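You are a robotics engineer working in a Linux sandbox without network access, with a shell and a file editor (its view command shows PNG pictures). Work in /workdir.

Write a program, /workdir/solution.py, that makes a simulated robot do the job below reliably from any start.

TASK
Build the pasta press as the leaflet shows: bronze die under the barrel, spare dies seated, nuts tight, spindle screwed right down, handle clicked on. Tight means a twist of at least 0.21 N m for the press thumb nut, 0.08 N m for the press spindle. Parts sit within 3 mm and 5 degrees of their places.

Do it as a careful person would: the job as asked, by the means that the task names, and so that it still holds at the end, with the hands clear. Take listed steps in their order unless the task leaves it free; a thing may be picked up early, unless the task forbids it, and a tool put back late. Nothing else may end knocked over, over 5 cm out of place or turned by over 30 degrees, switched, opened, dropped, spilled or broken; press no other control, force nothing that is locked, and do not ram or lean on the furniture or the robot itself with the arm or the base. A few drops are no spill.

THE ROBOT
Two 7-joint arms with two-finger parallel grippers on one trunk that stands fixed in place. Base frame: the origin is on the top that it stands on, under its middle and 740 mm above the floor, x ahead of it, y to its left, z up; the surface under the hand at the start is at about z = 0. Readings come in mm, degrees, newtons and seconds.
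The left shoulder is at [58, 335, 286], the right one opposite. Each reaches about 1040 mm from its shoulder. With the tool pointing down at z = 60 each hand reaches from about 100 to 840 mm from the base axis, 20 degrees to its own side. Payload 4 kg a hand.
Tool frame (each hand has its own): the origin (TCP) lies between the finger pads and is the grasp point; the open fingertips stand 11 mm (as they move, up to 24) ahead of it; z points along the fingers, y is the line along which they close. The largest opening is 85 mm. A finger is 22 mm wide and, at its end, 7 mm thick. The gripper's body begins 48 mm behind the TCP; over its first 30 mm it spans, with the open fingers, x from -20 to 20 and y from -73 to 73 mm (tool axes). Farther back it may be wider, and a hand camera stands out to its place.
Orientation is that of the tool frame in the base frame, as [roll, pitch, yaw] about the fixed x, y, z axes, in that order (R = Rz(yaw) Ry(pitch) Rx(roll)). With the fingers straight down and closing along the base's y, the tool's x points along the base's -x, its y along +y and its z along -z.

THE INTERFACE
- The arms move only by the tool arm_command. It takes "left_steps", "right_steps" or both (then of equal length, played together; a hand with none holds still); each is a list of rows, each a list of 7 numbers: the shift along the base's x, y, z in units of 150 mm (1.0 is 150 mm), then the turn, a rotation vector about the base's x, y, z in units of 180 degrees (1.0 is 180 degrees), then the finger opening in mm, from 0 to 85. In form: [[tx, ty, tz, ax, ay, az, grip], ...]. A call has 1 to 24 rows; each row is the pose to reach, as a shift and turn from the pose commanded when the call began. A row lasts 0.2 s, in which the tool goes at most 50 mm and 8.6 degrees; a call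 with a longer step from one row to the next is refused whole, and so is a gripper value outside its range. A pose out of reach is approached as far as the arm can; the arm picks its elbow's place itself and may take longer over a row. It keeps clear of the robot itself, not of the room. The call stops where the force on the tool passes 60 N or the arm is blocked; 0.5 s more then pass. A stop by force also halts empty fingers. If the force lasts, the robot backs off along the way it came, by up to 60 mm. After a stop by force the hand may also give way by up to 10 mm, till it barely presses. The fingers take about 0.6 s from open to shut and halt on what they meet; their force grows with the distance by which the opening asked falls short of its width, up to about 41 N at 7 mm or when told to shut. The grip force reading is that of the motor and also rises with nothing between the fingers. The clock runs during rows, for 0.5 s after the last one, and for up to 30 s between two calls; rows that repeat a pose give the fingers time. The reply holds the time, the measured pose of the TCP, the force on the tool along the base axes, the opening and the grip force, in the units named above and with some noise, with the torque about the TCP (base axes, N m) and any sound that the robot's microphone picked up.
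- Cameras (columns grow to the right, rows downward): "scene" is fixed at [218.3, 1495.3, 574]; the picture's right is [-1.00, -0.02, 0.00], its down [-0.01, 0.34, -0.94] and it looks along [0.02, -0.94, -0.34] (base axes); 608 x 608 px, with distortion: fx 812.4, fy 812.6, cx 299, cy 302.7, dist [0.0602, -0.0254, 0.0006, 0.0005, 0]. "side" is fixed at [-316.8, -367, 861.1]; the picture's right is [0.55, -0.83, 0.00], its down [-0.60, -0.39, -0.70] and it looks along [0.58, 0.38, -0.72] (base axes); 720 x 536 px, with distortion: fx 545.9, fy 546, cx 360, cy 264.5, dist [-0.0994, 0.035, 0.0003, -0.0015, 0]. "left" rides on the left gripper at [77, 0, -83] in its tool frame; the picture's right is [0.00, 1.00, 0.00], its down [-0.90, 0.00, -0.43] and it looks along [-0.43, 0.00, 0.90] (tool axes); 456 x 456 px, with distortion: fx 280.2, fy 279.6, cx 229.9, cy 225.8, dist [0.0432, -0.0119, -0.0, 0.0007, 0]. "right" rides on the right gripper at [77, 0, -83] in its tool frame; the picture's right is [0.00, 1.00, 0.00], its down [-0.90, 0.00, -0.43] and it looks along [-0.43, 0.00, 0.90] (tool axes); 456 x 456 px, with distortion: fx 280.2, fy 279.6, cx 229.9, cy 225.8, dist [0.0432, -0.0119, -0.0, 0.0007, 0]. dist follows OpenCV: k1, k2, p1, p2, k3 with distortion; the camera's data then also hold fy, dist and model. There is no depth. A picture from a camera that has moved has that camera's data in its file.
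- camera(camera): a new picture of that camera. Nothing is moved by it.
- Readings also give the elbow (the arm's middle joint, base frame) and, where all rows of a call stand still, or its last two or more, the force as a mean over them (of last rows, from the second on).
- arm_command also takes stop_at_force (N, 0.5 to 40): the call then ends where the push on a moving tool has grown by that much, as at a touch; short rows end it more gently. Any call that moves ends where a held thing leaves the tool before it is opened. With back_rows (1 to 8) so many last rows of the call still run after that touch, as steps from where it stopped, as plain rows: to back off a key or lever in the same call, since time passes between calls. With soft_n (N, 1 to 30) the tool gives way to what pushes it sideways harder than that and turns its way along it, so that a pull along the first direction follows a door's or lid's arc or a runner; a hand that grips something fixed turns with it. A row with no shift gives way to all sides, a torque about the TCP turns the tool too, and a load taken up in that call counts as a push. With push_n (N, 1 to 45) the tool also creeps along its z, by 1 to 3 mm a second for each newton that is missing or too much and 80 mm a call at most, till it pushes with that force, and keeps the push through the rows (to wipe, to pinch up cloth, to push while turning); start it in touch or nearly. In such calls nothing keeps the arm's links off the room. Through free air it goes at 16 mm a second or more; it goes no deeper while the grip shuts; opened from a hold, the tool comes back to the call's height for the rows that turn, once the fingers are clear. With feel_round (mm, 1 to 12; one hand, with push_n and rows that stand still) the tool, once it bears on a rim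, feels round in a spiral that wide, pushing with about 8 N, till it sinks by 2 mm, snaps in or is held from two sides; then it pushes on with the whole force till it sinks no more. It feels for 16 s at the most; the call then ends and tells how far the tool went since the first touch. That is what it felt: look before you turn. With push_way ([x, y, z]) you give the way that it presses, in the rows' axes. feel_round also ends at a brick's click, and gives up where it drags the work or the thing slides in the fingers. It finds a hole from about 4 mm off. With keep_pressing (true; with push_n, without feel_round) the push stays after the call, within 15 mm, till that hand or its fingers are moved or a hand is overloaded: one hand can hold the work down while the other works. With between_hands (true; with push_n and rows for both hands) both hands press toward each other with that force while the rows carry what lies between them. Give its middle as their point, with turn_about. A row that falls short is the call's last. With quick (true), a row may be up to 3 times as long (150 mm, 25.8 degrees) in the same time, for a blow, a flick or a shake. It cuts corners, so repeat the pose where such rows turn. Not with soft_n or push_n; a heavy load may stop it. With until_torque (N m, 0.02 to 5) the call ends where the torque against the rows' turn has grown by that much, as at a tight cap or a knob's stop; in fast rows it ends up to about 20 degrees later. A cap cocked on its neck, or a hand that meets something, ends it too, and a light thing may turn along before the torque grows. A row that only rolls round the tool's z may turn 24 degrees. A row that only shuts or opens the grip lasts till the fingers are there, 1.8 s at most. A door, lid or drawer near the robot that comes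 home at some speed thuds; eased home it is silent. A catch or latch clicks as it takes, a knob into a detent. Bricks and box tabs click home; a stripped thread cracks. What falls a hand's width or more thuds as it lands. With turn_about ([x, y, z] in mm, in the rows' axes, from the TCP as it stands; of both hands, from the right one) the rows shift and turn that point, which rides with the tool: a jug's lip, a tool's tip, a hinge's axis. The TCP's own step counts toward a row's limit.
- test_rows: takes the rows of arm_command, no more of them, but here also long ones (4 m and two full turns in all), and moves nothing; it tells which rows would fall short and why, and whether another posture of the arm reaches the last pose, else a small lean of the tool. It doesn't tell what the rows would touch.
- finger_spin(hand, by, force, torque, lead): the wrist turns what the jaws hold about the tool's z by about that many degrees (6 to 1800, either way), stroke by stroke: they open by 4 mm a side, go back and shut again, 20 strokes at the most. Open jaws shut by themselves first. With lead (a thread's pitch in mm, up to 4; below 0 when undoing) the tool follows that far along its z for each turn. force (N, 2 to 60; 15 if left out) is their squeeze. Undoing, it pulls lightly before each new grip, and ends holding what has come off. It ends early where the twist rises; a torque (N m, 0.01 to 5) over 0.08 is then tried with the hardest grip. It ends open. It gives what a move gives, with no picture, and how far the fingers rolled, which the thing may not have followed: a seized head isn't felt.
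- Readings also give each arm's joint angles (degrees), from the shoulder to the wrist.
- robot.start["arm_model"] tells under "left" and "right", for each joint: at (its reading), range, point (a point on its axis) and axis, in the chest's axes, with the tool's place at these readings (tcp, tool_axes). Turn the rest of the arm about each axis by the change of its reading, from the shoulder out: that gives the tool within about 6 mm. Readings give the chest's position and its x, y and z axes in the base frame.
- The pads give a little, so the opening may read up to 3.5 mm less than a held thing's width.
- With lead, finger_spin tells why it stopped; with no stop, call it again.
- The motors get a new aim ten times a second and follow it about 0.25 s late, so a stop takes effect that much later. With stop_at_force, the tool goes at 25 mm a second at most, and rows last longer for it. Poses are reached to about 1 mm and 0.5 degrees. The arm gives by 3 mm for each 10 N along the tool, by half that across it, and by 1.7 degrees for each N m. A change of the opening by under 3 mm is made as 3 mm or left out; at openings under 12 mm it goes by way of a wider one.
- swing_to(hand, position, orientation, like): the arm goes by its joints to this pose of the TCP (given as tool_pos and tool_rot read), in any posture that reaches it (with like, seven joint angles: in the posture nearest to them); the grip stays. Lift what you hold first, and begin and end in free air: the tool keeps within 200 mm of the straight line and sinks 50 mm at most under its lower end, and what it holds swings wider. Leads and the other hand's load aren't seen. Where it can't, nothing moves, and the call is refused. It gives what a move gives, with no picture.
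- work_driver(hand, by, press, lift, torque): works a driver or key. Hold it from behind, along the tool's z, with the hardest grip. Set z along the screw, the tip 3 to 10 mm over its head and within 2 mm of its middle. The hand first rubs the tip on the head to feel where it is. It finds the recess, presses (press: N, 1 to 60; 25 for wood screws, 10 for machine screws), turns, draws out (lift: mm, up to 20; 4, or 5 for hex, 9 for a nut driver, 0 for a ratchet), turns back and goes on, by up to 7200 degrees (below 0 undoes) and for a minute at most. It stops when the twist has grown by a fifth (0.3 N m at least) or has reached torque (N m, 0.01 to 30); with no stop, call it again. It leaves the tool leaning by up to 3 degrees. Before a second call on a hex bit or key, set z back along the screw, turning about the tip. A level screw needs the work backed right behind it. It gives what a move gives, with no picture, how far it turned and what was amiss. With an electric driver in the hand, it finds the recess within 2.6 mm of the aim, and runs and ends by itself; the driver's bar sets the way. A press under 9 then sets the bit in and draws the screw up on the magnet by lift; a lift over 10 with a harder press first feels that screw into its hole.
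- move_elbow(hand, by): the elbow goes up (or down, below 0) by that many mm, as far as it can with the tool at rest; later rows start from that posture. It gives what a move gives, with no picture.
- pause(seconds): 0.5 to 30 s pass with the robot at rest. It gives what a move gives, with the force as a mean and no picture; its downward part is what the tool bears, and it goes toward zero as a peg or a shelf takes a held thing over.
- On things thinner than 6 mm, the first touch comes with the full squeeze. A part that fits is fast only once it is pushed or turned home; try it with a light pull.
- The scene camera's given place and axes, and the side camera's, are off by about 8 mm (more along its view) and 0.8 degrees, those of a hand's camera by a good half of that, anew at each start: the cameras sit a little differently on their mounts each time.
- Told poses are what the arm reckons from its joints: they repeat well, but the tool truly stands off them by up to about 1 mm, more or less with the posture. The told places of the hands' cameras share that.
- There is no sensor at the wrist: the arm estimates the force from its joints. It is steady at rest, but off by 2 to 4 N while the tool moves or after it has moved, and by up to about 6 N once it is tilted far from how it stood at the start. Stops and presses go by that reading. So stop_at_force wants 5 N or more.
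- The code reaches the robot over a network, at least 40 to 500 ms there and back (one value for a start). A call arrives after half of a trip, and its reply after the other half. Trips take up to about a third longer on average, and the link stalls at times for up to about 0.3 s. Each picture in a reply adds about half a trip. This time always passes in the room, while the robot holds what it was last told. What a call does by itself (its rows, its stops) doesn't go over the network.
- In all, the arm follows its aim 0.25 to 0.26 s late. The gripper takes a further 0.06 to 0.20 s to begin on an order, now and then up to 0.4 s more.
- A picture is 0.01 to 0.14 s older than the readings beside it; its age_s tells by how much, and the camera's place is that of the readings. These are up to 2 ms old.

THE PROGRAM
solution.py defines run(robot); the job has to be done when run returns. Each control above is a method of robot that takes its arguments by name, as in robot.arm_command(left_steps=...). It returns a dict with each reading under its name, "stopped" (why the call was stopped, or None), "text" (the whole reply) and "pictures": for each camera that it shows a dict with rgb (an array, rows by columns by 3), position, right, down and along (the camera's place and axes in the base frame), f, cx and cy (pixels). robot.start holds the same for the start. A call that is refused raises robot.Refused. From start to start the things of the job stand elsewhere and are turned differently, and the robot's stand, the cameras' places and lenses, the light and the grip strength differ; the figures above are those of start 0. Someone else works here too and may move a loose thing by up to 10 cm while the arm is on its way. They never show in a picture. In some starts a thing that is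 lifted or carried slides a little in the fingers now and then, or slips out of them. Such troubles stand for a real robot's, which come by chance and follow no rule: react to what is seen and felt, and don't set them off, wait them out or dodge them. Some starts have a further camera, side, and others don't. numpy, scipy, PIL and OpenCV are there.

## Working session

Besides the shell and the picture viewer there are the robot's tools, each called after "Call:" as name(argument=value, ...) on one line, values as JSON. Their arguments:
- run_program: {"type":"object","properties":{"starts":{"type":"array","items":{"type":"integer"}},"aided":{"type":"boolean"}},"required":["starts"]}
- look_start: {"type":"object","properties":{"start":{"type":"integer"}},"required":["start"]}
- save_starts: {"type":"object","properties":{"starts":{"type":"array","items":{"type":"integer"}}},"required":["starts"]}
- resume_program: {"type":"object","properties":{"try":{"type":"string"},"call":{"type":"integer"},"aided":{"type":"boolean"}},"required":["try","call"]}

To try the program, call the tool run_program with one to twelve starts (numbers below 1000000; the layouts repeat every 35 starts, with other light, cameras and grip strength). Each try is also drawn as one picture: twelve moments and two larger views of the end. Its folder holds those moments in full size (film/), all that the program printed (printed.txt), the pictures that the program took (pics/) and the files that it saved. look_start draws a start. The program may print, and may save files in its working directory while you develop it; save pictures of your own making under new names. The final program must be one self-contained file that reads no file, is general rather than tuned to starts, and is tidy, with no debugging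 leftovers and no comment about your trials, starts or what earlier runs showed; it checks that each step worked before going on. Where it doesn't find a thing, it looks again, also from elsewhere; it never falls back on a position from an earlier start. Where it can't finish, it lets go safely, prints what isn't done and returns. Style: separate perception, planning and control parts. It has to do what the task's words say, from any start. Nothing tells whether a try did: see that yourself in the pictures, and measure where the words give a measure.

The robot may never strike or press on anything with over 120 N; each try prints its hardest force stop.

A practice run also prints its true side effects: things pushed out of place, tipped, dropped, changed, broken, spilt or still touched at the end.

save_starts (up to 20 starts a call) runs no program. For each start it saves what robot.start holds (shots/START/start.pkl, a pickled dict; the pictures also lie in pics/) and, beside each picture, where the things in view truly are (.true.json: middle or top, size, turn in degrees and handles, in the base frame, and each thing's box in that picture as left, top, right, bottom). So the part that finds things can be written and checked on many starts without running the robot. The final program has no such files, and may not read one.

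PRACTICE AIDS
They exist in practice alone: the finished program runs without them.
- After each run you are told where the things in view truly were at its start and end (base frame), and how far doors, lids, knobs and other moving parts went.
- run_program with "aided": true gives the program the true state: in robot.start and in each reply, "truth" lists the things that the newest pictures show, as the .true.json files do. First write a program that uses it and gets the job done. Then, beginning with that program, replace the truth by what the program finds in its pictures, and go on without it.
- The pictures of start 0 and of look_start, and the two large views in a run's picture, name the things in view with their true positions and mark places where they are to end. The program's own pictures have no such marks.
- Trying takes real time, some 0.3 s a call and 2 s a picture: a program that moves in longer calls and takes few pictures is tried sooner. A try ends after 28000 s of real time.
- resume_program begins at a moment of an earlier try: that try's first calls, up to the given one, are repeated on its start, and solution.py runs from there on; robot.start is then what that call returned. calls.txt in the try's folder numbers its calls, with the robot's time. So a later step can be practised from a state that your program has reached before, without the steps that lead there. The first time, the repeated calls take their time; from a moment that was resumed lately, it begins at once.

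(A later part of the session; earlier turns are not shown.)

Call:
run_program(starts=[1,4,5,6,7,8,9,10,11,12,13,14], aided=true)

```text
start 1: the program did not end by itself; ended at 118 s after 51 calls; force stops 0; side effects: none; picture: runs/023_start1/film.png
truly, at the start (base frame, mm): pasta press base middle [303.0, 150.0, 110.0], turned -1.0 degrees; catch dish middle [484.0, 466.0, 12.0], turned 102.0 degrees; white die middle [78.0, 46.0, 8.0], turned 103.0 degrees; red die middle [296.0, -208.0, 8.0], turned 170.0 degrees; short press column middle [248.0, 52.0, 31.0], turned -101.0 degrees; long press column middle [495.0, -149.0, 60.0], turned -90.0 degrees; short press column middle [199.0, 32.0, 31.0], turned -17.0 degrees; long press column middle [496.0, -204.0, 60.0], turned -90.0 degrees; die plate middle [301.0, 480.0, 6.0], turned -104.0 degrees; bronze die middle [189.0, -118.0, 8.0], turned 158.0 degrees; press barrel middle [183.0, 466.0, 32.0], turned -107.0 degrees; press piston middle [369.0, -199.0, 38.0], turned 130.0 degrees; press bridge middle [410.0, 318.0, 11.0], turned -9.0 degrees; press thumb nut middle [414.0, 30.0, 8.0], turned -68.0 degrees; press thumb nut middle [356.0, -36.0, 8.0], turned -98.0 degrees; press spindle middle [341.0, -327.0, 12.0], turned 30.0 degrees
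truly, at the end (base frame, mm): pasta press base middle [303.0, 150.0, 110.0], turned -1.0 degrees; catch dish middle [484.0, 466.0, 12.0], turned 102.0 degrees; white die middle [78.0, 46.0, 8.0], turned 103.0 degrees; red die middle [296.0, -208.0, 8.0], turned 170.0 degrees; short press column middle [248.0, 52.0, 31.0], turned -101.0 degrees; long press column middle [495.0, -149.0, 60.0], turned -90.0 degrees; short press column middle [199.0, 32.0, 31.0], turned -17.0 degrees; long press column middle [496.0, -204.0, 60.0], turned -90.0 degrees; die plate middle [301.0, 480.0, 6.0], turned -104.0 degrees; bronze die middle [189.0, -118.0, 8.0], turned 158.0 degrees; press barrel middle [183.0, 466.0, 32.0], turned -107.0 degrees; press piston middle [369.0, -199.0, 38.0], turned 130.0 degrees; press bridge middle [410.0, 318.0, 11.0], turned -9.0 degrees; press thumb nut middle [414.0, 30.0, 8.0], turned -68.0 degrees; press thumb nut middle [356.0, -36.0, 8.0], turned -98.0 degrees; press spindle middle [341.0, -327.0, 12.0], turned 30.0 degrees

start 4: the program ran to its end; ended at 3417 s after 1476 calls; force stops 0; side effects: none; picture: runs/023_start4/film.png
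truly, at the start (base frame, mm): pasta press base middle [249.0, -6.0, 110.0], turned 104.0 degrees; catch dish middle [416.0, 113.0, 12.0], turned -178.0 degrees; white die middle [170.0, -170.0, 8.0], turned 55.0 degrees; red die middle [98.0, -221.0, 8.0], turned 26.0 degrees; short press column middle [243.0, -325.0, 31.0], turned -74.0 degrees; long press column middle [389.0, -319.0, 60.0], turned -85.0 degrees; short press column middle [515.0, -311.0, 31.0], turned -73.0 degrees; long press column middle [393.0, -374.0, 60.0], turned -85.0 degrees; die plate middle [279.0, 318.0, 6.0], turned 107.0 degrees; bronze die middle [188.0, -295.0, 8.0], turned -122.0 degrees; press barrel middle [464.0, 264.0, 32.0], turned -176.0 degrees; press piston middle [194.0, -426.0, 38.0], turned -13.0 degrees; press bridge middle [93.0, -85.0, 11.0], turned 91.0 degrees; press thumb nut middle [252.0, -187.0, 8.0], turned 53.0 degrees; press thumb nut middle [318.0, -266.0, 8.0], turned -96.0 degrees; press spindle middle [361.0, -415.0, 16.0], turned 80.0 degrees
truly, at the end (base frame, mm): pasta press base middle [249.0, -6.0, 110.0], turned 104.0 degrees; catch dish middle [225.0, -13.0, 28.0], turned -76.0 degrees; white die middle [301.0, -42.0, 24.0], turned -123.0 degrees; red die middle [278.0, 51.0, 24.0], turned 116.0 degrees; short press column middle [208.0, 58.0, 47.0], turned 58.0 degrees; long press column middle [207.0, 58.0, 140.0], turned -169.0 degrees; short press column middle [243.0, -81.0, 47.0], turned 122.0 degrees; long press column middle [243.0, -81.0, 140.0], turned -31.0 degrees; die plate middle [225.0, -11.0, 84.0], turned -76.0 degrees; bronze die middle [226.0, -11.0, 92.0], turned 103.0 degrees; press barrel middle [226.0, -10.0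, 122.0], turned 123.0 degrees; press piston middle [226.0, -9.0, 137.0], turned -149.0 degrees; press bridge middle [226.0, -12.0, 201.0], turned 104.0 degrees; press thumb nut middle [243.0, -82.0, 209.0], turned 164.0 degrees; press thumb nut middle [208.0, 58.0, 209.0], turned 13.0 degrees; press spindle middle [226.0, -12.0, 223.0], turned -35.0 degrees
solution.py:1809: UserWarning: Gimbal lock detected. Setting third angle to zero since it is not possible to uniquely determine all angles.
  if not self.swing(arm, self.router(arm), reach.posture, reach.top):
Not done: handle

start 5: the program ran to its end; ended at 2618 s after 1109 calls; force stops 0; side effects: none; picture: runs/023_start5/film.png
truly, at the start (base frame, mm): pasta press base middle [332.0, 38.0, 110.0], turned -90.0 degrees; catch dish middle [452.0, 346.0, 12.0], turned 78.0 degrees; white die middle [208.0, -78.0, 8.0], turned 131.0 degrees; red die middle [140.0, -253.0, 8.0], turned -136.0 degrees; short press column middle [427.0, -317.0, 31.0], turned -111.0 degrees; long press column middle [486.0, -136.0, 60.0], turned -103.0 degrees; short press column middle [454.0, 23.0, 10.0], turned 52.0 degrees; long press column middle [474.0, -189.0, 60.0], turned -103.0 degrees; die plate middle [135.0, 91.0, 6.0], turned -74.0 degrees; bronze die middle [232.0, -153.0, 8.0], turned -162.0 degrees; press barrel middle [299.0, 402.0, 32.0], turned 73.0 degrees; press piston middle [356.0, -444.0, 38.0], turned -145.0 degrees; press bridge middle [360.0, 250.0, 11.0], turned -84.0 degrees; press thumb nut middle [349.0, -117.0, 8.0], turned -73.0 degrees; press thumb nut middle [315.0, -183.0, 8.0], turned 104.0 degrees; press spindle middle [376.0, -231.0, 12.0], turned 64.0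 degrees
truly, at the end (base frame, mm): pasta press base middle [332.0, 38.0, 110.0], turned -90.0 degrees; catch dish middle [358.0, 39.0, 28.0], turned -90.0 degrees; white die middle [290.0, 86.0, 24.0], turned -79.0 degrees; red die middle [291.0, -11.0, 24.0], turned 29.0 degrees; short press column middle [358.0, 110.0, 47.0], turned -66.0 degrees; long press column middle [357.0, 110.0, 140.0], turned -149.0 degrees; short press column middle [357.0, -34.0, 47.0], turned 120.0 degrees; long press column middle [357.0, -34.0, 140.0], turned 92.0 degrees; die plate middle [356.0, 39.0, 84.0], turned -90.0 degrees; bronze die middle [357.0, 40.0, 92.0], turned -101.0 degrees; press barrel middle [357.0, 40.0, 122.0], turned -62.0 degrees; press piston middle [357.0, 41.0, 137.0], turned 50.0 degrees; press bridge middle [358.0, 38.0, 201.0], turned 90.0 degrees; press thumb nut middle [357.0, 110.0, 209.0], turned 124.0 degrees; press thumb nut middle [357.0, -34.0, 209.0], turned 96.0 degrees; press spindle middle [358.0, 38.0, 223.0], turned 72.0 degrees
The pasta press is built.

start 6: the program ran to its end; ended at 2665 s after 1180 calls; force stops 0; side effects: none; picture: runs/023_start6/film.png
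truly, at the start (base frame, mm): pasta press base middle [282.0, 188.0, 110.0], turned -90.0 degrees; catch dish middle [139.0, 232.0, 12.0], turned -96.0 degrees; white die middle [217.0, 25.0, 8.0], turned 51.0 degrees; red die middle [313.0, -201.0, 8.0], turned 133.0 degrees; short press column middle [513.0, -196.0, 31.0], turned 122.0 degrees; long press column middle [405.0, -40.0, 60.0], turned -94.0 degrees; short press column middle [167.0, 123.0, 31.0], turned 48.0 degrees; long press column middle [402.0, -95.0, 60.0], turned -94.0 degrees; die plate middle [138.0, 450.0, 6.0], turned -8.0 degrees; bronze die middle [98.0, -52.0, 8.0], turned 94.0 degrees; press barrel middle [368.0, 589.0, 32.0], turned -15.0 degrees; press piston middle [-1.0, -105.0, 38.0], turned 65.0 degrees; press bridge middle [213.0, 352.0, 11.0], turned -16.0 degrees; press thumb nut middle [338.0, 13.0, 8.0], turned -94.0 degrees; press thumb nut middle [222.0, -81.0, 8.0], turned 146.0 degrees; press spindle middle [434.0, -309.0, 12.0], turned 166.0 degrees
truly, at the end (base frame, mm): pasta press base middle [282.0, 188.0, 110.0], turned -90.0 degrees; catch dish middle [308.0, 188.0, 28.0], turned -90.0 degrees; white die middle [242.0, 237.0, 24.0], turned 125.0 degrees; red die middle [241.0, 141.0, 24.0], turned -44.0 degrees; short press column middle [307.0, 116.0, 47.0], turned -27.0 degrees; long press column middle [307.0, 116.0, 140.0], turned 161.0 degrees; short press column middle [308.0, 260.0, 47.0], turned -161.0 degrees; long press column middle [308.0, 260.0, 140.0], turned -168.0 degrees; die plate middle [307.0, 188.0, 84.0], turned -90.0 degrees; bronze die middle [307.0, 188.0, 92.0], turned 110.0 degrees; press barrel middle [306.0, 188.0, 122.0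], turned 151.0 degrees; press piston middle [305.0, 188.0, 137.0], turned 4.0 degrees; press bridge middle [306.0, 189.0, 201.0], turned 90.0 degrees; press thumb nut middle [307.0, 260.0, 209.0], turned -43.0 degrees; press thumb nut middle [307.0, 116.0, 209.0], turned 94.0 degrees; press spindle middle [306.0, 189.0, 223.0], turned -148.0 degrees
Not done: handle

start 7: the program ran to its end; ended at 2062 s after 840 calls; force stops 0; side effects: none; picture: runs/023_start7/film.png
truly, at the start (base frame, mm): pasta press base middle [215.0, -26.0, 110.0], turned 96.0 degrees; catch dish middle [471.0, 396.0, 12.0], turned 92.0 degrees; white die middle [90.0, -64.0, 8.0], turned 51.0 degrees; red die middle [200.0, -246.0, 8.0], turned -85.0 degrees; short press column middle [348.0, 13.0, 31.0], turned -23.0 degrees; long press column middle [464.0, -248.0, 60.0], turned -93.0 degrees; short press column middle [492.0, -442.0, 31.0], turned 167.0 degrees; long press column middle [461.0, -303.0, 60.0], turned -93.0 degrees; die plate middle [129.0, 193.0, 6.0], turned 6.0 degrees; bronze die middle [87.0, -241.0, 8.0], turned 44.0 degrees; press barrel middle [272.0, 210.0, 32.0], turned 157.0 degrees; press piston middle [269.0, -336.0, 38.0], turned 15.0 degrees; press bridge middle [408.0, 216.0, 11.0], turned -105.0 degrees; press thumb nut middle [241.0, -184.0, 8.0], turned -128.0 degrees; press thumb nut middle [293.0, -173.0, 8.0], turned 157.0 degrees; press spindle middle [406.0, -323.0, 15.0], turned -149.0 degrees
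truly, at the end (base frame, mm): pasta press base middle [214.0, -26.0, 110.0], turned 96.0 degrees; catch dish middle [188.0, -27.0, 28.0], turned 96.0 degrees; white die middle [261.0, -68.0, 24.0], turned 107.0 degrees; red die middle [251.0, 27.0, 24.0], turned -139.0 degrees; short press column middle [196.0, -99.0, 47.0], turned -93.0 degrees; long press column middle [182.0, 43.0, 140.0], turned 154.0 degrees; short press column middle [182.0, 44.0, 47.0], turned 40.0 degrees; long press column middle [197.0, -100.0, 140.0], turned -43.0 degrees; die plate middle [189.0, -28.0, 84.0], turned 96.0 degrees; bronze die middle [189.0, -28.0, 92.0], turned -145.0 degrees; press barrel middle [189.0, -28.0, 122.0], turned 164.0 degrees; press piston middle [189.0, -28.0, 137.0], turned -113.0 degrees; press bridge middle [190.0, -27.0, 201.0], turned -84.0 degrees; press thumb nut middle [197.0, -100.0, 209.0], turned 84.0 degrees; press thumb nut middle [182.0, 44.0, 209.0], turned 13.0 degrees; press spindle middle [190.0, -27.0, 223.0], turned 28.0 degrees
The pasta press is built.

start 8: the program ran to its end; ended at 1688 s after 784 calls; force stops 0; side effects: none; picture: runs/023_start8/film.png
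truly, at the start (base frame, mm): pasta press base middle [352.0, -45.0, 110.0], turned -100.0 degrees; catch dish middle [469.0, 155.0, 12.0], turned 122.0 degrees; white die middle [280.0, -201.0, 8.0], turned -71.0 degrees; red die middle [314.0, -523.0, 8.0], turned 12.0 degrees; short press column middle [182.0, -249.0, 31.0], turned 148.0 degrees; long press column middle [436.0, -374.0, 60.0], turned -95.0 degrees; short press column middle [247.0, -259.0, 31.0], turned 154.0 degrees; long press column middle [431.0, -429.0, 60.0], turned -95.0 degrees; die plate middle [188.0, 176.0, 6.0], turned 154.0 degrees; bronze die middle [308.0, -361.0, 8.0], turned 29.0 degrees; press barrel middle [376.0, 286.0, 32.0], turned 21.0 degrees; press piston middle [530.0, -423.0, 38.0], turned -142.0 degrees; press bridge middle [205.0, -54.0, 11.0], turned -88.0 degrees; press thumb nut middle [410.0, -194.0, 8.0], turned 108.0 degrees; press thumb nut middle [341.0, -221.0, 8.0], turned -69.0 degrees; press spindle middle [441.0, -556.0, 12.0], turned -128.0 degrees
truly, at the end (base frame, mm): pasta press base middle [352.0, -45.0, 110.0], turned -100.0 degrees; catch dish middle [377.0, -50.0, 28.0], turned -100.0 degrees; white die middle [321.0, 10.0, 24.0], turned -15.0 degrees; red die middle [304.0, -85.0, 24.0], turned 97.0 degrees; short press column middle [364.0, -120.0, 47.0], turned -118.0 degrees; long press column middle [436.0, -374.0, 60.0], turned -95.0 degrees; short press column middle [389.0, 21.0, 47.0], turned 89.0 degrees; long press column middle [431.0, -429.0, 60.0], turned -95.0 degrees; die plate middle [377.0, -49.0, 84.0], turned 80.0 degrees; bronze die middle [300.0, -361.0, 8.0], turned 26.0 degrees; press barrel middle [376.0,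 286.0, 32.0], turned 21.0 degrees; press piston middle [530.0, -423.0, 38.0], turned -142.0 degrees; press bridge middle [205.0, -54.0, 11.0], turned -88.0 degrees; press thumb nut middle [410.0, -194.0, 8.0], turned 108.0 degrees; press thumb nut middle [341.0, -221.0, 8.0], turned -69.0 degrees; press spindle middle [441.0, -556.0, 12.0], turned -128.0 degrees
Not done: bronze die, barrel, piston, long column, long column, bridge, nut, nut, spindle, handle

start 9: the program ran to its end; ended at 2538 s after 1121 calls; force stops 0; side effects: none; picture: runs/023_start9/film.png
truly, at the start (base frame, mm): pasta press base middle [357.0, 46.0, 110.0], turned -96.0 degrees; catch dish middle [438.0, 304.0, 12.0], turned 59.0 degrees; white die middle [198.0, -80.0, 8.0], turned -68.0 degrees; red die middle [202.0, -235.0, 8.0], turned -139.0 degrees; short press column middle [512.0, -62.0, 31.0], turned -8.0 degrees; long press column middle [425.0, -251.0, 60.0], turned -89.0 degrees; short press column middle [278.0, -325.0, 31.0], turned 145.0 degrees; long press column middle [426.0, -306.0, 60.0], turned -89.0 degrees; die plate middle [246.0, 300.0, 6.0], turned 84.0 degrees; bronze die middle [269.0, -121.0, 8.0], turned -28.0 degrees; press barrel middle [408.0, 421.0, 32.0], turned 131.0 degrees; press piston middle [526.0, -129.0, 38.0], turned 16.0 degrees; press bridge middle [322.0, 307.0, 11.0], turned -87.0 degrees; press thumb nut middle [344.0, -130.0, 8.0], turned 59.0 degrees; press thumb nut middle [306.0, -242.0, 8.0], turned 134.0 degrees; press spindle middle [315.0, -383.0, 12.0], turned -115.0 degrees
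truly, at the end (base frame, mm): pasta press base middle [357.0, 46.0, 110.0], turned -96.0 degrees; catch dish middle [383.0, 42.0, 28.0], turned -96.0 degrees; white die middle [322.0, 99.0, 24.0], turned -120.0 degrees; red die middle [312.0, 2.0, 24.0], turned 24.0 degrees; short press column middle [374.0, -28.0, 47.0], turned -16.0 degrees; long press column middle [390.0, 115.0, 140.0], turned 116.0 degrees; short press column middle [390.0, 115.0, 47.0], turned -46.0 degrees; long press column middle [374.0, -28.0, 140.0], turned 85.0 degrees; die plate middle [382.0, 43.0, 84.0], turned 84.0 degrees; bronze die middle [382.0, 43.0, 92.0], turned -20.0 degrees; press barrel middle [382.0, 43.0, 122.0], turned 155.0 degrees; press piston middle [382.0, 43.0, 137.0], turned 25.0 degrees; press bridge middle [383.0, 44.0, 201.0], turned -96.0 degrees; press thumb nut middle [390.0, 115.0, 209.0], turned -13.0 degrees; press thumb nut middle [374.0, -28.0, 209.0], turned 54.0 degrees; press spindle middle [383.0, 44.0, 223.0], turned 173.0 degrees
Not done: handle

start 10: the program ran to its end; ended at 2104 s after 882 calls; force stops 0; side effects: none; picture: runs/023_start10/film.png
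truly, at the start (base frame, mm): pasta press base middle [325.0, -45.0, 110.0], turned -179.0 degrees; catch dish middle [462.0, 156.0, 12.0], turned -100.0 degrees; white die middle [124.0, -199.0, 8.0], turned 81.0 degrees; red die middle [316.0, -415.0, 8.0], turned -111.0 degrees; short press column middle [557.0, -316.0, 31.0], turned 63.0 degrees; long press column middle [438.0, -349.0, 60.0], turned -89.0 degrees; short press column middle [252.0, -386.0, 31.0], turned -26.0 degrees; long press column middle [439.0, -404.0, 60.0], turned -89.0 degrees; die plate middle [114.0, 185.0, 6.0], turned -88.0 degrees; bronze die middle [219.0, -318.0, 8.0], turned 26.0 degrees; press barrel middle [240.0, 365.0, 32.0], turned -165.0 degrees; press piston middle [136.0, -135.0, 38.0], turned 74.0 degrees; press bridge middle [251.0, 176.0, 11.0], turned -96.0 degrees; press thumb nut middle [328.0, -210.0, 8.0], turned -61.0 degrees; press thumb nut middle [215.0, -233.0, 8.0], turned -37.0 degrees; press spindle middle [389.0, -382.0, 12.0], turned -29.0 degrees
truly, at the end (base frame, mm): pasta press base middle [325.0, -46.0, 110.0], turned -179.0 degrees; catch dish middle [326.0, -71.0, 28.0], turned 1.0 degrees; white die middle [373.0, -3.0, 24.0], turned 98.0 degrees; red die middle [276.0, -5.0, 24.0], turned -38.0 degrees; short press column middle [254.0, -72.0, 47.0], turned -84.0 degrees; long press column middle [254.0, -72.0, 140.0], turned -29.0 degrees; short press column middle [398.0, -69.0, 47.0], turned -57.0 degrees; long press column middle [398.0, -69.0, 140.0], turned -41.0 degrees; die plate middle [326.0, -71.0, 84.0], turned 2.0 degrees; bronze die middle [326.0, -71.0, 92.0], turned 58.0 degrees; press barrel middle [327.0, -71.0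, 122.0], turned -59.0 degrees; press piston middle [328.0, -71.0, 137.0], turned 105.0 degrees; press bridge middle [326.0, -70.0, 201.0], turned 1.0 degrees; press thumb nut middle [398.0, -69.0, 209.0], turned -117.0 degrees; press thumb nut middle [254.0, -72.0, 209.0], turned -78.0 degrees; press spindle middle [326.0, -70.0, 223.0], turned 167.0 degrees
The pasta press is built.

start 11: the program ran to its end; ended at 2764 s after 1239 calls; force stops 0; side effects: none; picture: runs/023_start11/film.png
truly, at the start (base frame, mm): pasta press base middle [329.0, 60.0, 110.0], turned -89.0 degrees; catch dish middle [543.0, 420.0, 12.0], turned -103.0 degrees; white die middle [211.0, -125.0, 8.0], turned -57.0 degrees; red die middle [193.0, -319.0, 8.0], turned -100.0 degrees; short press column middle [579.0, -223.0, 31.0], turned 1.0 degrees; long press column middle [464.0, -256.0, 60.0], turned -87.0 degrees; short press column middle [432.0, -22.0, 31.0], turned -160.0 degrees; long press column middle [467.0, -311.0, 60.0], turned -87.0 degrees; die plate middle [159.0, 159.0, 6.0], turned -103.0 degrees; bronze die middle [86.0, -54.0, 8.0], turned -141.0 degrees; press barrel middle [356.0, 494.0, 32.0], turned -136.0 degrees; press piston middle [190.0, -35.0, 38.0], turned -151.0 degrees; press bridge middle [290.0, 335.0, 11.0], turned 105.0 degrees; press thumb nut middle [385.0, -80.0, 8.0], turned 63.0 degrees; press thumb nut middle [276.0, -213.0, 8.0], turned -42.0 degrees; press spindle middle [301.0, -351.0, 12.0], turned -162.0 degrees
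truly, at the end (base frame, mm): pasta press base middle [329.0, 60.0, 110.0], turned -89.0 degrees; catch dish middle [355.0, 61.0, 28.0], turned 92.0 degrees; white die middle [287.0, 107.0, 24.0], turned -85.0 degrees; red die middle [289.0, 12.0, 24.0], turned 68.0 degrees; short press column middle [356.0, -11.0, 47.0], turned -133.0 degrees; long press column middle [353.0, 133.0, 140.0], turned -72.0 degrees; short press column middle [353.0, 132.0, 47.0], turned -127.0 degrees; long press column middle [356.0, -12.0, 140.0], turned -67.0 degrees; die plate middle [355.0, 60.0, 84.0], turned -89.0 degrees; bronze die middle [355.0, 60.0, 92.0], turned 160.0 degrees; press barrel middle [356.0, 60.0, 122.0], turned -150.0 degrees; press piston middle [356.0, 60.0, 137.0], turned -59.0 degrees; press bridge middle [355.0, 61.0, 201.0], turned -89.0 degrees; press thumb nut middle [353.0, 132.0, 209.0], turned 153.0 degrees; press thumb nut middle [356.0, -12.0, 209.0], turned -70.0 degrees; press spindle middle [355.0, 61.0, 223.0], turned -160.0 degrees
The pasta press is built.

start 12: the program ran to its end; ended at 2553 s after 1027 calls; force stops 0; side effects: none; picture: runs/023_start12/film.png
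truly, at the start (base frame, mm): pasta press base middle [342.0, -149.0, 110.0], turned -89.0 degrees; catch dish middle [417.0, 66.0, 12.0], turned 67.0 degrees; white die middle [175.0, -312.0, 8.0], turned -58.0 degrees; red die middle [227.0, -552.0, 8.0], turned -32.0 degrees; short press column middle [290.0, -418.0, 31.0], turned -13.0 degrees; long press column middle [452.0, -419.0, 60.0], turned -99.0 degrees; short press column middle [529.0, -131.0, 31.0], turned 29.0 degrees; long press column middle [443.0, -473.0, 60.0], turned -99.0 degrees; die plate middle [184.0, 56.0, 6.0], turned -173.0 degrees; bronze die middle [358.0, -368.0, 8.0], turned -127.0 degrees; press barrel middle [312.0, 152.0, 32.0], turned -52.0 degrees; press piston middle [598.0, -450.0, 38.0], turned 62.0 degrees; press bridge middle [186.0, -142.0, 11.0], turned 73.0 degrees; press thumb nut middle [314.0, -293.0, 8.0], turned -171.0 degrees; press thumb nut middle [220.0, -372.0, 8.0], turned 13.0 degrees; press spindle middle [548.0, -529.0, 12.0], turned -93.0 degrees
truly, at the end (base frame, mm): pasta press base middle [342.0, -149.0, 110.0], turned -89.0 degrees; catch dish middle [369.0, -149.0, 28.0], turned -89.0 degrees; white die middle [301.0, -101.0, 24.0], turned 172.0 degrees; red die middle [301.0, -198.0, 24.0], turned 29.0 degrees; short press column middle [366.0, -77.0, 47.0], turned 170.0 degrees; long press column middle [369.0, -220.0, 140.0], turned -67.0 degrees; short press column middle [369.0, -221.0, 47.0], turned -133.0 degrees; long press column middle [366.0, -76.0, 140.0], turned -52.0 degrees; die plate middle [367.0, -149.0, 84.0], turned 91.0 degrees; bronze die middle [367.0, -149.0, 92.0], turned -110.0 degrees; press barrel middle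 [367.0, -149.0, 122.0], turned -96.0 degrees; press piston middle [367.0, -149.0, 137.0], turned 108.0 degrees; press bridge middle [368.0, -149.0, 201.0], turned 91.0 degrees; press thumb nut middle [366.0, -77.0, 209.0], turned -104.0 degrees; press thumb nut middle [369.0, -221.0, 209.0], turned 16.0 degrees; press spindle middle [368.0, -149.0, 223.0], turned 150.0 degrees
The pasta press is built.

start 13: the program did not end by itself; ended at 123 s after 51 calls; force stops 0; side effects: none; picture: runs/023_start13/film.png
truly, at the start (base frame, mm): pasta press base middle [293.0, 141.0, 110.0], turned 0.0 degrees; catch dish middle [562.0, 507.0, 12.0], turned 85.0 degrees; white die middle [227.0, 5.0, 8.0], turned -111.0 degrees; red die middle [242.0, -180.0, 8.0], turned -163.0 degrees; short press column middle [542.0, -105.0, 31.0], turned 132.0 degrees; long press column middle [435.0, -135.0, 60.0], turned -91.0 degrees; short press column middle [579.0, -148.0, 31.0], turned -2.0 degrees; long press column middle [434.0, -190.0, 60.0], turned -91.0 degrees; die plate middle [216.0, 434.0, 6.0], turned -140.0 degrees; bronze die middle [128.0, -165.0, 8.0], turned 54.0 degrees; press barrel middle [278.0, 579.0, 32.0], turned -78.0 degrees; press piston middle [532.0, -231.0, 38.0], turned -79.0 degrees; press bridge middle [389.0, 414.0, 11.0], turned 100.0 degrees; press thumb nut middle [289.0, 5.0, 8.0], turned -66.0 degrees; press thumb nut middle [368.0, -72.0, 8.0], turned -179.0 degrees; press spindle middle [277.0, -318.0, 12.0], turned 22.0 degrees
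truly, at the end (base frame, mm): pasta press base middle [293.0, 141.0, 110.0], turned 0.0 degrees; catch dish middle [562.0, 507.0, 12.0], turned 85.0 degrees; white die middle [227.0, 5.0, 8.0], turned -111.0 degrees; red die middle [242.0, -180.0, 8.0], turned -163.0 degrees; short press column middle [542.0, -105.0, 31.0], turned 132.0 degrees; long press column middle [435.0, -135.0, 60.0], turned -91.0 degrees; short press column middle [579.0, -148.0, 31.0], turned -2.0 degrees; long press column middle [434.0, -190.0, 60.0], turned -91.0 degrees; die plate middle [216.0, 434.0, 6.0], turned -140.0 degrees; bronze die middle [128.0, -165.0, 8.0], turned 54.0 degrees; press barrel middle [278.0, 579.0, 32.0], turned -78.0 degrees; press piston middle [532.0, -231.0, 38.0], turned -79.0 degrees; press bridge middle [389.0, 414.0, 11.0], turned 100.0 degrees; press thumb nut middle [289.0, 5.0, 8.0], turned -66.0 degrees; press thumb nut middle [368.0, -72.0, 8.0], turned -179.0 degrees; press spindle middle [277.0, -318.0, 12.0], turned 22.0 degrees

start 14: the program ran to its end; ended at 2606 s after 1149 calls; force stops 0; side effects: none; picture: runs/023_start14/film.png
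truly, at the start (base frame, mm): pasta press base middle [353.0, 85.0, 110.0], turned 11.0 degrees; catch dish middle [387.0, 300.0, 12.0], turned -70.0 degrees; white die middle [233.0, -73.0, 8.0], turned -160.0 degrees; red die middle [208.0, -367.0, 8.0], turned 66.0 degrees; short press column middle [263.0, -285.0, 31.0], turned -26.0 degrees; long press column middle [439.0, -205.0, 60.0], turned -89.0 degrees; short press column middle [519.0, -182.0, 31.0], turned 107.0 degrees; long press column middle [440.0, -260.0, 60.0], turned -89.0 degrees; die plate middle [223.0, 491.0, 6.0], turned 128.0 degrees; bronze die middle [189.0, -199.0, 8.0], turned -119.0 degrees; press barrel middle [539.0, 367.0, 32.0], turned 98.0 degrees; press piston middle [340.0, -466.0, 38.0], turned -154.0 degrees; press bridge middle [260.0, 293.0, 11.0], turned -55.0 degrees; press thumb nut middle [365.0, -85.0, 8.0], turned -52.0 degrees; press thumb nut middle [359.0, -187.0, 8.0], turned 70.0 degrees; press spindle middle [399.0, -312.0, 16.0], turned -122.0 degrees
truly, at the end (base frame, mm): pasta press base middle [353.0, 85.0, 110.0], turned 11.0 degrees; catch dish middle [348.0, 111.0, 28.0], turned 12.0 degrees; white die middle [314.0, 36.0, 24.0], turned 9.0 degrees; red die middle [408.0, 55.0, 24.0], turned 110.0 degrees; short press column middle [278.0, 96.0, 47.0], turned 105.0 degrees; long press column middle [278.0, 95.0, 140.0], turned 56.0 degrees; short press column middle [418.0, 124.0, 47.0], turned 178.0 degrees; long press column middle [419.0, 124.0, 140.0], turned 79.0 degrees; die plate middle [348.0, 109.0, 84.0], turned 11.0 degrees; bronze die middle [348.0, 109.0, 92.0], turned -46.0 degrees; press barrel middle [347.0, 109.0, 122.0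], turned -161.0 degrees; press piston middle [347.0, 109.0, 137.0], turned 7.0 degrees; press bridge middle [348.0, 109.0, 201.0], turned 12.0 degrees; press thumb nut middle [278.0, 95.0, 209.0], turned 37.0 degrees; press thumb nut middle [419.0, 124.0, 209.0], turned 66.0 degrees; press spindle middle [348.0, 109.0, 223.0], turned -66.0 degrees
solution.py:1809: UserWarning: Gimbal lock detected. Setting third angle to zero since it is not possible to uniquely determine all angles.
  if not self.swing(arm, self.router(arm), reach.posture, reach.top):
Not done: handle
```

```bash
cd /workdir; for s in 1 13; do echo "== $s"; cat runs/023_start$s/dev.txt | tail -5; tail -5 runs/023_start$s/printed.txt; tail -3 runs/023_start$s/calls.txt; ls runs/023_start$s; done; for s in 4 5 6 7 8 9 10 11 12 14; do echo "== $s"; grep -E '^[a-z][a-z ]*: |^Stopped|^survey|REFUSED' runs/023_start$s/dev.txt | cut -c1-150; done
```

```text
== 1
49 116.4 s swing_to
50 117.5 s pause
51 117.6 s camera
calls.txt
dev.txt
film
film.png
pics
printed.txt
solution.py
== 13
49 121.5 s swing_to
50 122.6 s pause
51 122.7 s camera
calls.txt
dev.txt
film
film.png
pics
printed.txt
solution.py
== 4
survey 0.69 []
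spindle: the spindle doesn't go in
spindle: the spindle doesn't go in
spindle: the spindle doesn't go in
spindle: the spindle doesn't go in
handle: the handle doesn't go in
handle: the handle doesn't go in
handle: the handle doesn't go in
handle: the handle doesn't go in
handle: the handle doesn't go in
handle: the handle doesn't go in
handle: the handle doesn't go in
Stopped: the handle could not be fitted
== 5
survey 0.75 []
handle: the handle doesn't go in
handle: the handle doesn't go in
handle: the handle doesn't go in
handle: the handle doesn't go in
handle: the handle doesn't go in
== 6
survey 0.72 []
    REFUSED swing_to swing_to was refused: it found no way there; nothing moved {'position': [217.4, 198.9, 382.2], 'like': [52.3, 25.3, 0.0, 73.3, -4
handle: the handle doesn't go in
handle: the handle doesn't go in
handle: the handle doesn't go in
handle: the handle doesn't go in
handle: the handle doesn't go in
handle: the handle doesn't go in
handle: the handle doesn't go in
Stopped: the handle could not be fitted
== 7
survey 0.73 []
    REFUSED swing_to swing_to was refused: it found no way there; nothing moved {'position': [188.4, 44.6, 322.2], 'like': [38.8, 18.3, 0.0, 95.4, -27
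    REFUSED swing_to swing_to was refused: it found no way there; nothing moved {'position': [405.0, -153.5, 212.7], 'like': [51.4, 40.7, -2.4, 64.9, 
== 8
survey 0.73 []
red die: the red die has slipped out of the fingers
short column: the short column can't be taken to its place
bronze die: no hand can take the bronze die to its place
bronze die: no hand can take the bronze die to its place
bronze die: no hand can take the bronze die to its place
bronze die: no hand can take the bronze die to its place
bronze die: no hand can take the bronze die to its place
bronze die: the bronze die has slipped out of the fingers
bronze die: no hand can take the bronze die to its place
Stopped: the bronze die could not be fitted
== 9
survey 0.65 []
red die: the red die doesn't go in
    REFUSED swing_to swing_to was refused: it found no way there; nothing moved {'position': [385.7, 109.0, 322.2], 'like': [61.2, 20.1, 0.0, 92.6, 35
handle: the handle doesn't go in
handle: the handle doesn't go in
handle: the handle has slipped out of the fingers
handle: the left hand doesn't get to its pose
handle: the left hand doesn't get to its pose
handle: the left hand doesn't get to its pose
handle: the left hand doesn't get to its pose
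Stopped: the handle could not be fitted
== 10
survey 0.73 []
spindle: the hand met something beside the spindle
handle: no hand can take the handle to its place
== 11
survey 0.73 []
die plate: the hand met something beside the die plate
bridge: the hand met something over the bridge
nut: the nut is not felt in its place
nut: the nut is not felt in its place
nut: the nut is not felt in its place
nut: the nut is not felt in its place
nut: the nut is not felt in its place
nut: the nut is not felt in its place
handle: the handle doesn't go in
handle: the handle doesn't go in
handle: the handle doesn't go in
== 12
survey 0.7 []
spindle: the hand met something over the spindle
handle: the handle doesn't go in
handle: the handle doesn't go in
== 14
survey 0.69 []
die plate: the die plate has slipped out of the fingers
nut: the nut is not felt in its place
handle: the handle doesn't go in
handle: the handle doesn't go in
handle: the handle doesn't go in
handle: the handle doesn't go in
handle: the handle has slipped out of the fingers
handle: no hand can take the handle to its place
handle: no hand can take the handle to its place
Stopped: the handle could not be fitted
```

```bash
cd /workdir; for s in 1 4 5 8 13; do stat -c '%y %n' runs/023_start$s/{solution.py,dev.txt,film.png} ; done; dmesg 2>/dev/null | tail -5; cat /sys/fs/cgroup/memory.events /sys/fs/cgroup/memory.peak /sys/fs/cgroup/memory.max 2>/dev/null; free -m; df -h /workdir | tail -1; for s in 4 5 7 10; do echo "== $s"; awk '/^STEP handle/{f=1} f' runs/023_start$s/dev.txt | head -34 | cut -c1-150; done
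```

```text
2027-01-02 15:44:58.072513872 +0000 runs/023_start1/solution.py
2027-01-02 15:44:58.938017237 +0000 runs/023_start1/dev.txt
1970-01-01 00:00:00.000000000 +0000 runs/023_start1/film.png
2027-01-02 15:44:46.696110010 +0000 runs/023_start4/solution.py
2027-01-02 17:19:14.390223939 +0000 runs/023_start4/dev.txt
1970-01-01 00:00:00.000000000 +0000 runs/023_start4/film.png
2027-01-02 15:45:01.919678293 +0000 runs/023_start5/solution.py
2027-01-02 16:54:04.810168765 +0000 runs/023_start5/dev.txt
1970-01-01 00:00:00.000000000 +0000 runs/023_start5/film.png
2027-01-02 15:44:30.140474837 +0000 runs/023_start8/solution.py
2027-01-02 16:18:39.078091071 +0000 runs/023_start8/dev.txt
1970-01-01 00:00:00.000000000 +0000 runs/023_start8/film.png
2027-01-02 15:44:30.969592507 +0000 runs/023_start13/solution.py
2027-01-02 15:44:31.894016248 +0000 runs/023_start13/dev.txt
1970-01-01 00:00:00.000000000 +0000 runs/023_start13/film.png
               total        used        free      shared  buff/cache   available
Mem:            3984         289        3777          13          83        3695
Swap:              0           0           0
/dev/vda        252G  3.3G   78G   4% /
== 4
STEP handle 2666.9 call 1090
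  plan left 36.0 cost 0.0 [48. 44.  0. 79.  0. 56.  8.]
    confirm handle 0.56 0.77 [0.5 2.3 0. ] 
    hold 0.55 [0.1 0.  0. ] bias [-1.1  0.2  0.3] [-0.  -2.5  0.2] 
    held 0.6 of 0.55 [ 1.  -0.6 -0.3] [ 0.   1.1 -0.4] SLID 
    q 0.64 342    press [0.1 1. ] -0.12 err[-1.  0.  0.] yaw0.3
    fitted spindle 0.0 0 [0. 0.] -0.0 err[-1.6 -1.  -0.2] None
    insert True above 7.3 [0.8 0.5] [-0.9  1.   1.1]
    STOP 1119 arm_command stopped in row 2 (left hand): it sank and bears again, or is held from two sides; the commanded pose is now the measured
    TEXT the left tool went since the first touch: [0.6, 0.7, -1.7]
    TEXT heard: snap
    feel -4.2 [1.7 1.4]
    insert False above -4.2 [1.7 1.4] [-2.   0.2  2.3]
    TEXT heard: pop
    held 0.6 of 0.55 [0.2 0.2 0.1] [ 0.   0.4 -0. ] 
    q 0.68 342    press [-0.2  0.5] -0.22 err[-1.2  0.5  0. ] yaw0.1
    fitted spindle 0.0 0 [0. 0.] -0.0 err[-1.8 -0.4 -0.2] None
    insert True above 6.1 [1.5 0.3] [-0.4  1.1 -2. ]
    STOP 1133 arm_command stopped in row 2 (left hand): it sank and bears again, or is held from two sides; the commanded pose is now the measured
    TEXT the left tool went since the first touch: [0.6, 0.4, -1.3]
    TEXT heard: snap
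    feel -4.1 [2.1 0.7]
    insert False above -4.1 [2.1 0.7] [-1.7  1.1  2.3]
    TEXT heard: pop
handle: the handle doesn't go in
   recover left [224.9 -11.1 347.9] 28.1 t 2754.9 call 1137
    q 0.58 3471    press [0.9 0.5] 0.16 err[-0.3  1.   0. ] yaw0.2
    found [] lacks []
  plan right 36.0 cost 0.0 [ 63.  58.  -0.  49.   0.  72. -80.]
    confirm handle 0.59 0.83 [0.2 1.8 0. ] 
    hold 0.61 [-1.3 -0.8  0. ] bias [ 0.1 -0.1 -1.4] [ 0.   0.5 -0. ] 
    held 0.64 of 0.61 [-0.  -0.   0.3] [ 0.  -0.   0.3] 
    q 0.67 372    press [-0.9 -1.4] -0.16 err[-1.2 -0.5  0. ] yaw0.1
    fitted spindle 0.56 12 [0.9 0. ] -0.0 err[-1.  -1.4 -0.2] None
== 5
STEP handle 1914.6 call 769
  plan left 37.5 cost 0.0 [27. 36. -0. 98. -0. 47. 15.]
    confirm handle 0.62 0.7 [0.4 0.7 0. ] 
    hold 0.63 [-0.3 -0.  -0. ] bias [ 0.1 -0.  -0.3] [0.  0.2 0. ] 
    held 0.67 of 0.63 [-0.1 -0.2  0.1] [ 0.  -0.3  0.2] 
    q 0.72 326    press [-0.  -0.3] -0.01 err[0.2 0.2 0. ] yaw0.1
    fitted spindle 0.0 0 [0. 0.] 0.0 err[-0.4  0.1  0.2] None
    insert False above -3.4 [ 0.  -0.1] [0.1 0.1 4.4]
    held 0.66 of 0.63 [ 0.5 -0.2 -0.2] [ 0.  -0.1  0.2] 
    q 0.72 342    press [-0.1 -0. ] -0.16 err[0.1 0.2 0. ] yaw-0.0
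    fitted spindle 0.0 0 [0. 0.] 0.0 err[-0.5 -0.   0.2] None
    insert False above -3.3 [ 0.3 -0.6] [0.4 1.1 2.4]
handle: the handle doesn't go in
   recover left [357.4  38.2 347.8] 27.7 t 1990.3 call 811
    q 0.65 3319    press [ 0.3 -0.1] 0.08 err[0.4 0.1 0. ] yaw0.0
    found [] lacks []
  plan left 33.6 cost 0.0 [  3.  20.   0. 130.  -0.  30.  26.]
    confirm handle 0.63 0.73 [-0.1  1.   0. ] 
    hold 0.64 [-0.2  0.  -0. ] bias [-0.1 -0.  -0.2] [ 0.  -0.2  0. ] 
    held 0.66 of 0.64 [0.6 0.  0. ] [-0.   0.3 -0.1] 
    q 0.7 333    press [0.1 0.2] -0.14 err[0.5 0.2 0. ] yaw-0.1
    fitted spindle 0.0 0 [0. 0.] 0.0 err[-0.1 -0.   0.2] None
    insert False above -3.5 [ 0.2 -0.8] [0.  1.1 3.5]
    held 0.67 of 0.64 [ 0.2 -0.6  0.1] [ 0.  -0.1 -0.1] 
    q 0.72 306    press [-0.4 -0.2] -0.01 err[ 0.1 -0.   0. ] yaw-0.1
    fitted spindle 0.0 0 [0. 0.] 0.0 err[-0.5 -0.3  0.2] None
    insert False above -3.4 [ 0.2 -0.8] [0.3 0.2 3.9]
handle: the handle doesn't go in
   recover left [357.3  37.9 347.8] 27.7 t 2109.6 call 869
    q 0.64 3318    press [0.2 0. ] 0.19 err[0.2 0.  0. ] yaw0.1
    found [] lacks []
  plan left 33.6 cost 0.0 [  3.  20.   0. 130.  -0.  30.  27.]
    confirm handle 0.65 0.72 [0.1 1.5 0. ] 
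    hold 0.66 [-0.3 -0.2 -0. ] bias [-0.2 -0.  -0.3] [ 0.  -0.6  0.1] 
== 7
STEP handle 1958.8 call 776
  plan left 37.5 cost 0.0 [41. 40.  0. 89.  0. 51. 23.]
    confirm handle 0.51 0.75 [0.5 0.2 0. ] 
    hold 0.47 [ 0. -0. -0.] bias [0.4 0.1 0.2] [-0.   1.2  0. ] 
    held 0.61 of 0.47 [-0.7 -0.1 -0.5] [-0.  -2.  -0.8] SLID 
    q 0.63 366    press [-0.  -0.3] -0.03 err[-0.1  1.1  0. ] yaw-0.1
    fitted spindle 0.0 0 [0. 0.] -0.0 err[ 0.  -0.   0.2] None
    insert False above -2.8 [-0.2  0.5] [0.3 0.1 3.9]
    held 0.57 of 0.47 [ 0.7 -0.1  0.2] [ 0.   0.3 -0.1] 
    q 0.65 361    press [ 0.1 -0. ] -0.07 err[0. 1. 0.] yaw-0.2
    fitted spindle 0.0 0 [0. 0.] -0.0 err[0.2 0.  0.2] None
    insert True above -2.7 [ 0.2 -0. ] [ 1.1 -0.5  0. ]
    q 0.53 813    press [ 0.  -0.1] 0.05 err[0.1 0.9 0. ] yaw-0.2
    fitted handle 0.47 230 [-0.4 -0.1] -0.41  0.7273748517036438
  fasten left 0 18.0 [70.  9. -0. 85.  0. 86. 14.]
    q 0.56 853    press [0.3 0.1] -0.08 err[0.3 1.  0. ] yaw-0.2
    fitted handle 0.53 237 [-0.1 -0.1] -0.05  0.7332157492637634
    feel top 1.7
    TEXT heard: snap
    push 30 1 [ 0.4 -0.2  0.3] [-0.3  3.  29.7]
    feel top 0.6
The pasta press is built.
== 10
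STEP handle 1944.2 call 801
handle: no hand can take the handle to its place
   recover right [326.7 -70.5 347.2] 15.5 t 1944.2 call 801
    q 0.61 3458    press [-0.5 -0.5] 0.21 err[ 0.6 -0.5  0. ] yaw0.4
    fitted handle 0.06 317 [ 0.2 -0.7] -0.05  0.3164732754230499
    found [('handle', array([494., -38.,  15.]), np.float32(0.39), '')] lacks []
  plan left 36.0 cost 0.0 [  40.   46.   -0.   76.    0.   58. -109.]
    confirm handle 0.67 0.76 [-0.2 -0.2  0. ] 
    hold 0.62 [-0.3  0.7  0. ] bias [ 0.2 -0.1 -1. ] [ 0.  -0.6  0. ] 
    held 0.67 of 0.62 [ 1.2 -0.2 -0.2] [ 0.   1.4 -0.4] SLID 
    q 0.78 400    press [-0.1 -0.2] -0.07 err[ 0.5 -0.7  0. ] yaw0.4
    fitted spindle 0.56 14 [-0.2  0.3] 0.0 err[ 0.4 -0.6  0.3] None
    insert False above -3.1 [-0.1  0.2] [-0.3 -2.   6.9]
    held 0.65 of 0.62 [0.6 0.1 0.2] [0.  0.7 0.1] 
    q 0.76 382    press [ 0.1 -0.1] 0.01 err[ 0.6 -0.8  0. ] yaw0.4
    fitted spindle 0.4 9 [-0.2 -0.1] -0.0 err[ 0.3 -0.8  0.3] None
    insert True above -3.1 [-0.1  0.3] [-0.8 -0.9  3.8]
    q 0.64 847    press [0.3 0.2] -0.07 err[ 0.9 -0.5  0. ] yaw0.3
    fitted handle 0.59 227 [0.7 0.1] -0.05  0.6920346021652222
  fasten left 0 17.6 [ 56.  23.  -0.  65.   0.  91. -58.]
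    q 0.66 872    press [-0.3 -0. ] -0.04 err[ 0.7 -0.5  0. ] yaw0.3
    fitted handle 0.63 235 [0.1 0.1] -0.07  0.6924500465393066
    feel top 2.0
    TEXT heard: snap
    push 30 1 [-0.6 -0.4  0.8] [-4.6  5.6 31.2]
    feel top 0.7
The pasta press is built.
```

```bash
cd /workdir; echo "== 4"; awk '/^STEP spindle/{f=1} /^STEP handle/{f=0} f' runs/023_start4/dev.txt | grep -v 'STOP.*stopped in row' | cut -c1-130 | head -90
```

```text
== 4
STEP spindle 1773.8 call 736
  plan right 16.2 cost 9.5 [-13.  19.   0. 130.  -2.  32. -49.]
    confirm spindle 0.58 0.76 [1.6 2.3 1.7] err[-1.1  3.  -1.9] tilt93
    hold 0.59 [-0.7 -0.5 -0. ] bias [ 0.1  0.  -3.1] [0.1 2.2 0. ] err[-2.   3.8 -1.9] tilt93
    held 0.65 of 0.59 [ 0.1  0.2 -0.3] [-0.  0.  0.] err[-1.6  2.   3.1] tilt1
    q 0.0 0
    fitted bridge 0.0 0 [0. 0.] -0.0 err[-0.9  1.1  0. ] yaw-0.6 None
    insert True above 3.3 [ 0.1 -0.6] [ 0.4 -1.2  0.7]
    TEXT the right tool went since the first touch: [0.2, 0.2, -0.2]
    feel 3.0 [ 0.4 -0.6]
    insert True above 3.0 [ 0.4 -0.5] [0.3 0.9 1.7]
    held 0.62 of 0.59 [ 0.4 -0.3  2. ] [ 0.  -1.2 -0. ] SLID err[-1.5  1.1  2.8]
    q 0.0 0
    fitted bridge 0.0 0 [0. 0.] -0.0 err[-0.9  1.1  0. ] yaw-0.6 None
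    insert True above 3.2 [0.1 0. ] [ 2.2 -0.1  2. ]
    TEXT the right tool went since the first touch: [0.3, 0.3, -0.1]
    feel 3.1 [0.5 0.3]
    insert True above 3.1 [0.5 0.3] [ 1.6 -0.3  1.5]
spindle: the spindle doesn't go in
   recover right [239.1 -26.5 332.3] 27.4 t 1863.1 call 780
    q 0.55 2434    press [-0.5 -1.6] 0.12 err[-1.1 -0.6  0. ] yaw-0.1
    found [] lacks []
  plan right 17.7 cost 9.5 [-13.  19.   0. 130.  -2.  32. -49.]
    confirm spindle 0.59 0.73 [0.7 0.4 0.5] err[-1.9  3.1 -3.1] tilt93
    hold 0.53 [-1.2 -0.3 -0. ] bias [ 0.1  0.1 -2.1] [0.1 1.8 0. ] err[-2.6  4.6 -3.1] tilt93
    held 0.52 of 0.53 [-0.1 -0.1  0.4] [-0.  -0.1  0. ] err[-2.   2.4  4.7] tilt2
    q 0.0 0
    fitted bridge 0.0 0 [0. 0.] 0.0 err[-1.4 -0.5  0. ] yaw-0.5 None
    insert True above 18.8 [-0.2 -0.1] [0.4 1.5 0.9]
    TEXT the right tool went since the first touch: [-0.3, -0.6, -0.4]
    feel 4.0 [-0.7  1. ]
    insert True above 3.9 [-0.6  1.1] [1.3 1.6 0.6]
    TEXT the right tool went since the first touch: [0.5, 0.4, -0.1]
    feel 3.8 [-0.2  1.5]
    insert True above 3.7 [-0.1  1.4] [-0.3  1.8  0.9]
    held 0.66 of 0.53 [ 1.3 -0.4 -1.5] [-0.   0.3  0. ] SLID err[-0.6  1.   3.4] tilt1
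    q 0.0 0
    fitted bridge 0.0 0 [0. 0.] 0.0 err[-1.4 -0.5  0. ] yaw-0.5 None
    insert True above 3.4 [1.2 0.9] [2.9 4.5 1.9]
    TEXT the right tool went since the first touch: [0.1, 0.2, -0.2]
    feel 3.3 [1.3 1.1]
    insert True above 3.3 [1.3 1.1] [0.5 1.6 1.3]
spindle: the spindle doesn't go in
   recover right [238.9 -27.  331.6] 27.4 t 2003.1 call 842
    q 0.52 2431    press [ 0.2 -0.1] -0.05 err[-0.9 -0.7  0. ] yaw-0.1
    found [] lacks []
  plan right 17.7 cost 9.5 [-13.  19.   0. 130.  -2.  32. -49.]
    confirm spindle 0.59 0.75 [ 0.7 -0.  -0.3] err[-1.8  2.8 -3.8] tilt93
    hold 0.42 [-0.7  0.  -0. ] bias [ 0.  -0.1 -0.6] [ 0.   0.5 -0. ] err[-2.2  4.7 -3.7] tilt93
    held 0.47 of 0.42 [ 0.1 -0.2 -1. ] [ 0.   0.6 -0. ] err[-2.3  2.   4. ] tilt1
    q 0.0 0
    fitted bridge 0.0 0 [0. 0.] 0.0 err[-1.1 -0.6  0. ] yaw-0.5 None
    insert True above 4.6 [-0.9  1.5] [-1.9  3.7 -2.3]
    TEXT the right tool went since the first touch: [-0.2, 0.0, -0.2]
    feel 4.3 [-1.1  1.4]
    insert True above 4.3 [-1.1  1.4] [0.7 0.7 1.7]
    held 0.51 of 0.42 [ 0.3 -0.9  0.7] [ 0.  -0.5 -0. ] err[-1.9  0.7  4.9]
    q 0.0 0
    fitted bridge 0.0 0 [0. 0.] 0.0 err[-1.1 -0.6  0. ] yaw-0.5 None
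    insert True above 4.8 [-0.9  1.1] [0.2 4.1 0.9]
    TEXT the right tool went since the first touch: [0.0, 0.1, -0.1]
    feel 4.6 [-0.9  1.2]
    insert True above 4.6 [-0.9  1.2] [0.3 0.3 2.1]
spindle: the spindle doesn't go in
   recover right [239.1 -27.5 332.1] 27.4 t 2118.4 call 900
    q 0.52 2431    press [-0.2 -0.1] 0.12 err[-1.1 -0.8  0. ] yaw-0.0
    found [] lacks []
  plan right 17.7 cost 9.5 [-13.  19.   0. 130.  -2.  32. -49.]
    confirm spindle 0.53 0.74 [ 1.3 -0.5 -2.4] err[-2.4  4.2 -5. ] tilt93
    hold 0.46 [-0.1 -0.  -0. ] bias [ 0.1 -0.2 -3.4] [ 0.   1.8 -0. ] err[-2.2  4.5 -4.1] tilt92
    held 0.48 of 0.46 [-0.1  0.1 -0.4] [ 0.   0.5 -0. ] err[-3.6  3.5  4.7] tilt2
    q 0.0 0
    fitted bridge 0.0 0 [0. 0.] -0.0 err[-1.3 -0.7  0. ] yaw-0.4 None
    insert True above 20.7 [ 0.1 -0.1] [-1.3  1.6  2.4]
    TEXT the right tool went since the first touch: [-0.5, 0.6, -1.1]
    feel 19.8 [-0.7  0.4]
    insert True above 19.8 [-0.6  0.1] [-0.5  0.7  2. ]
    held 0.61 of 0.46 [ 0.  -0.6 -4.7] [-0.2  2.3  0. ] SLID err[-2.2  1.7  3.2] tilt4
    q 0.0 0
    fitted bridge 0.0 0 [0. 0.] -0.0 err[-1.3 -0.7  0. ] yaw-0.4 None
    insert True above 17.5 [-1.   0.6] [0.8 1.2 0. ]
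    TEXT the right tool went since the first touch: [1.0, 0.8, -13.9]
    feel 2.7 [0.3 1.8]
    insert True above 2.6 [0.3 1.8] [0.3 1.3 1.4]
    TEXT the right tool went since the first touch: [0.3, 0.3, -0.1]
    feel 2.5 [0.6 2. ]
    insert True above 2.5 [0.6 2.1] [0.5 0.6 1.3]
spindle: the spindle doesn't go in
   recover right [238.9 -27.1 331.8] 27.8 t 2252.9 call 962
    q 0.52 2433    press [ 0.1 -0.1] 0.02 err[-1.  -0.9  0. ] yaw0.0
```

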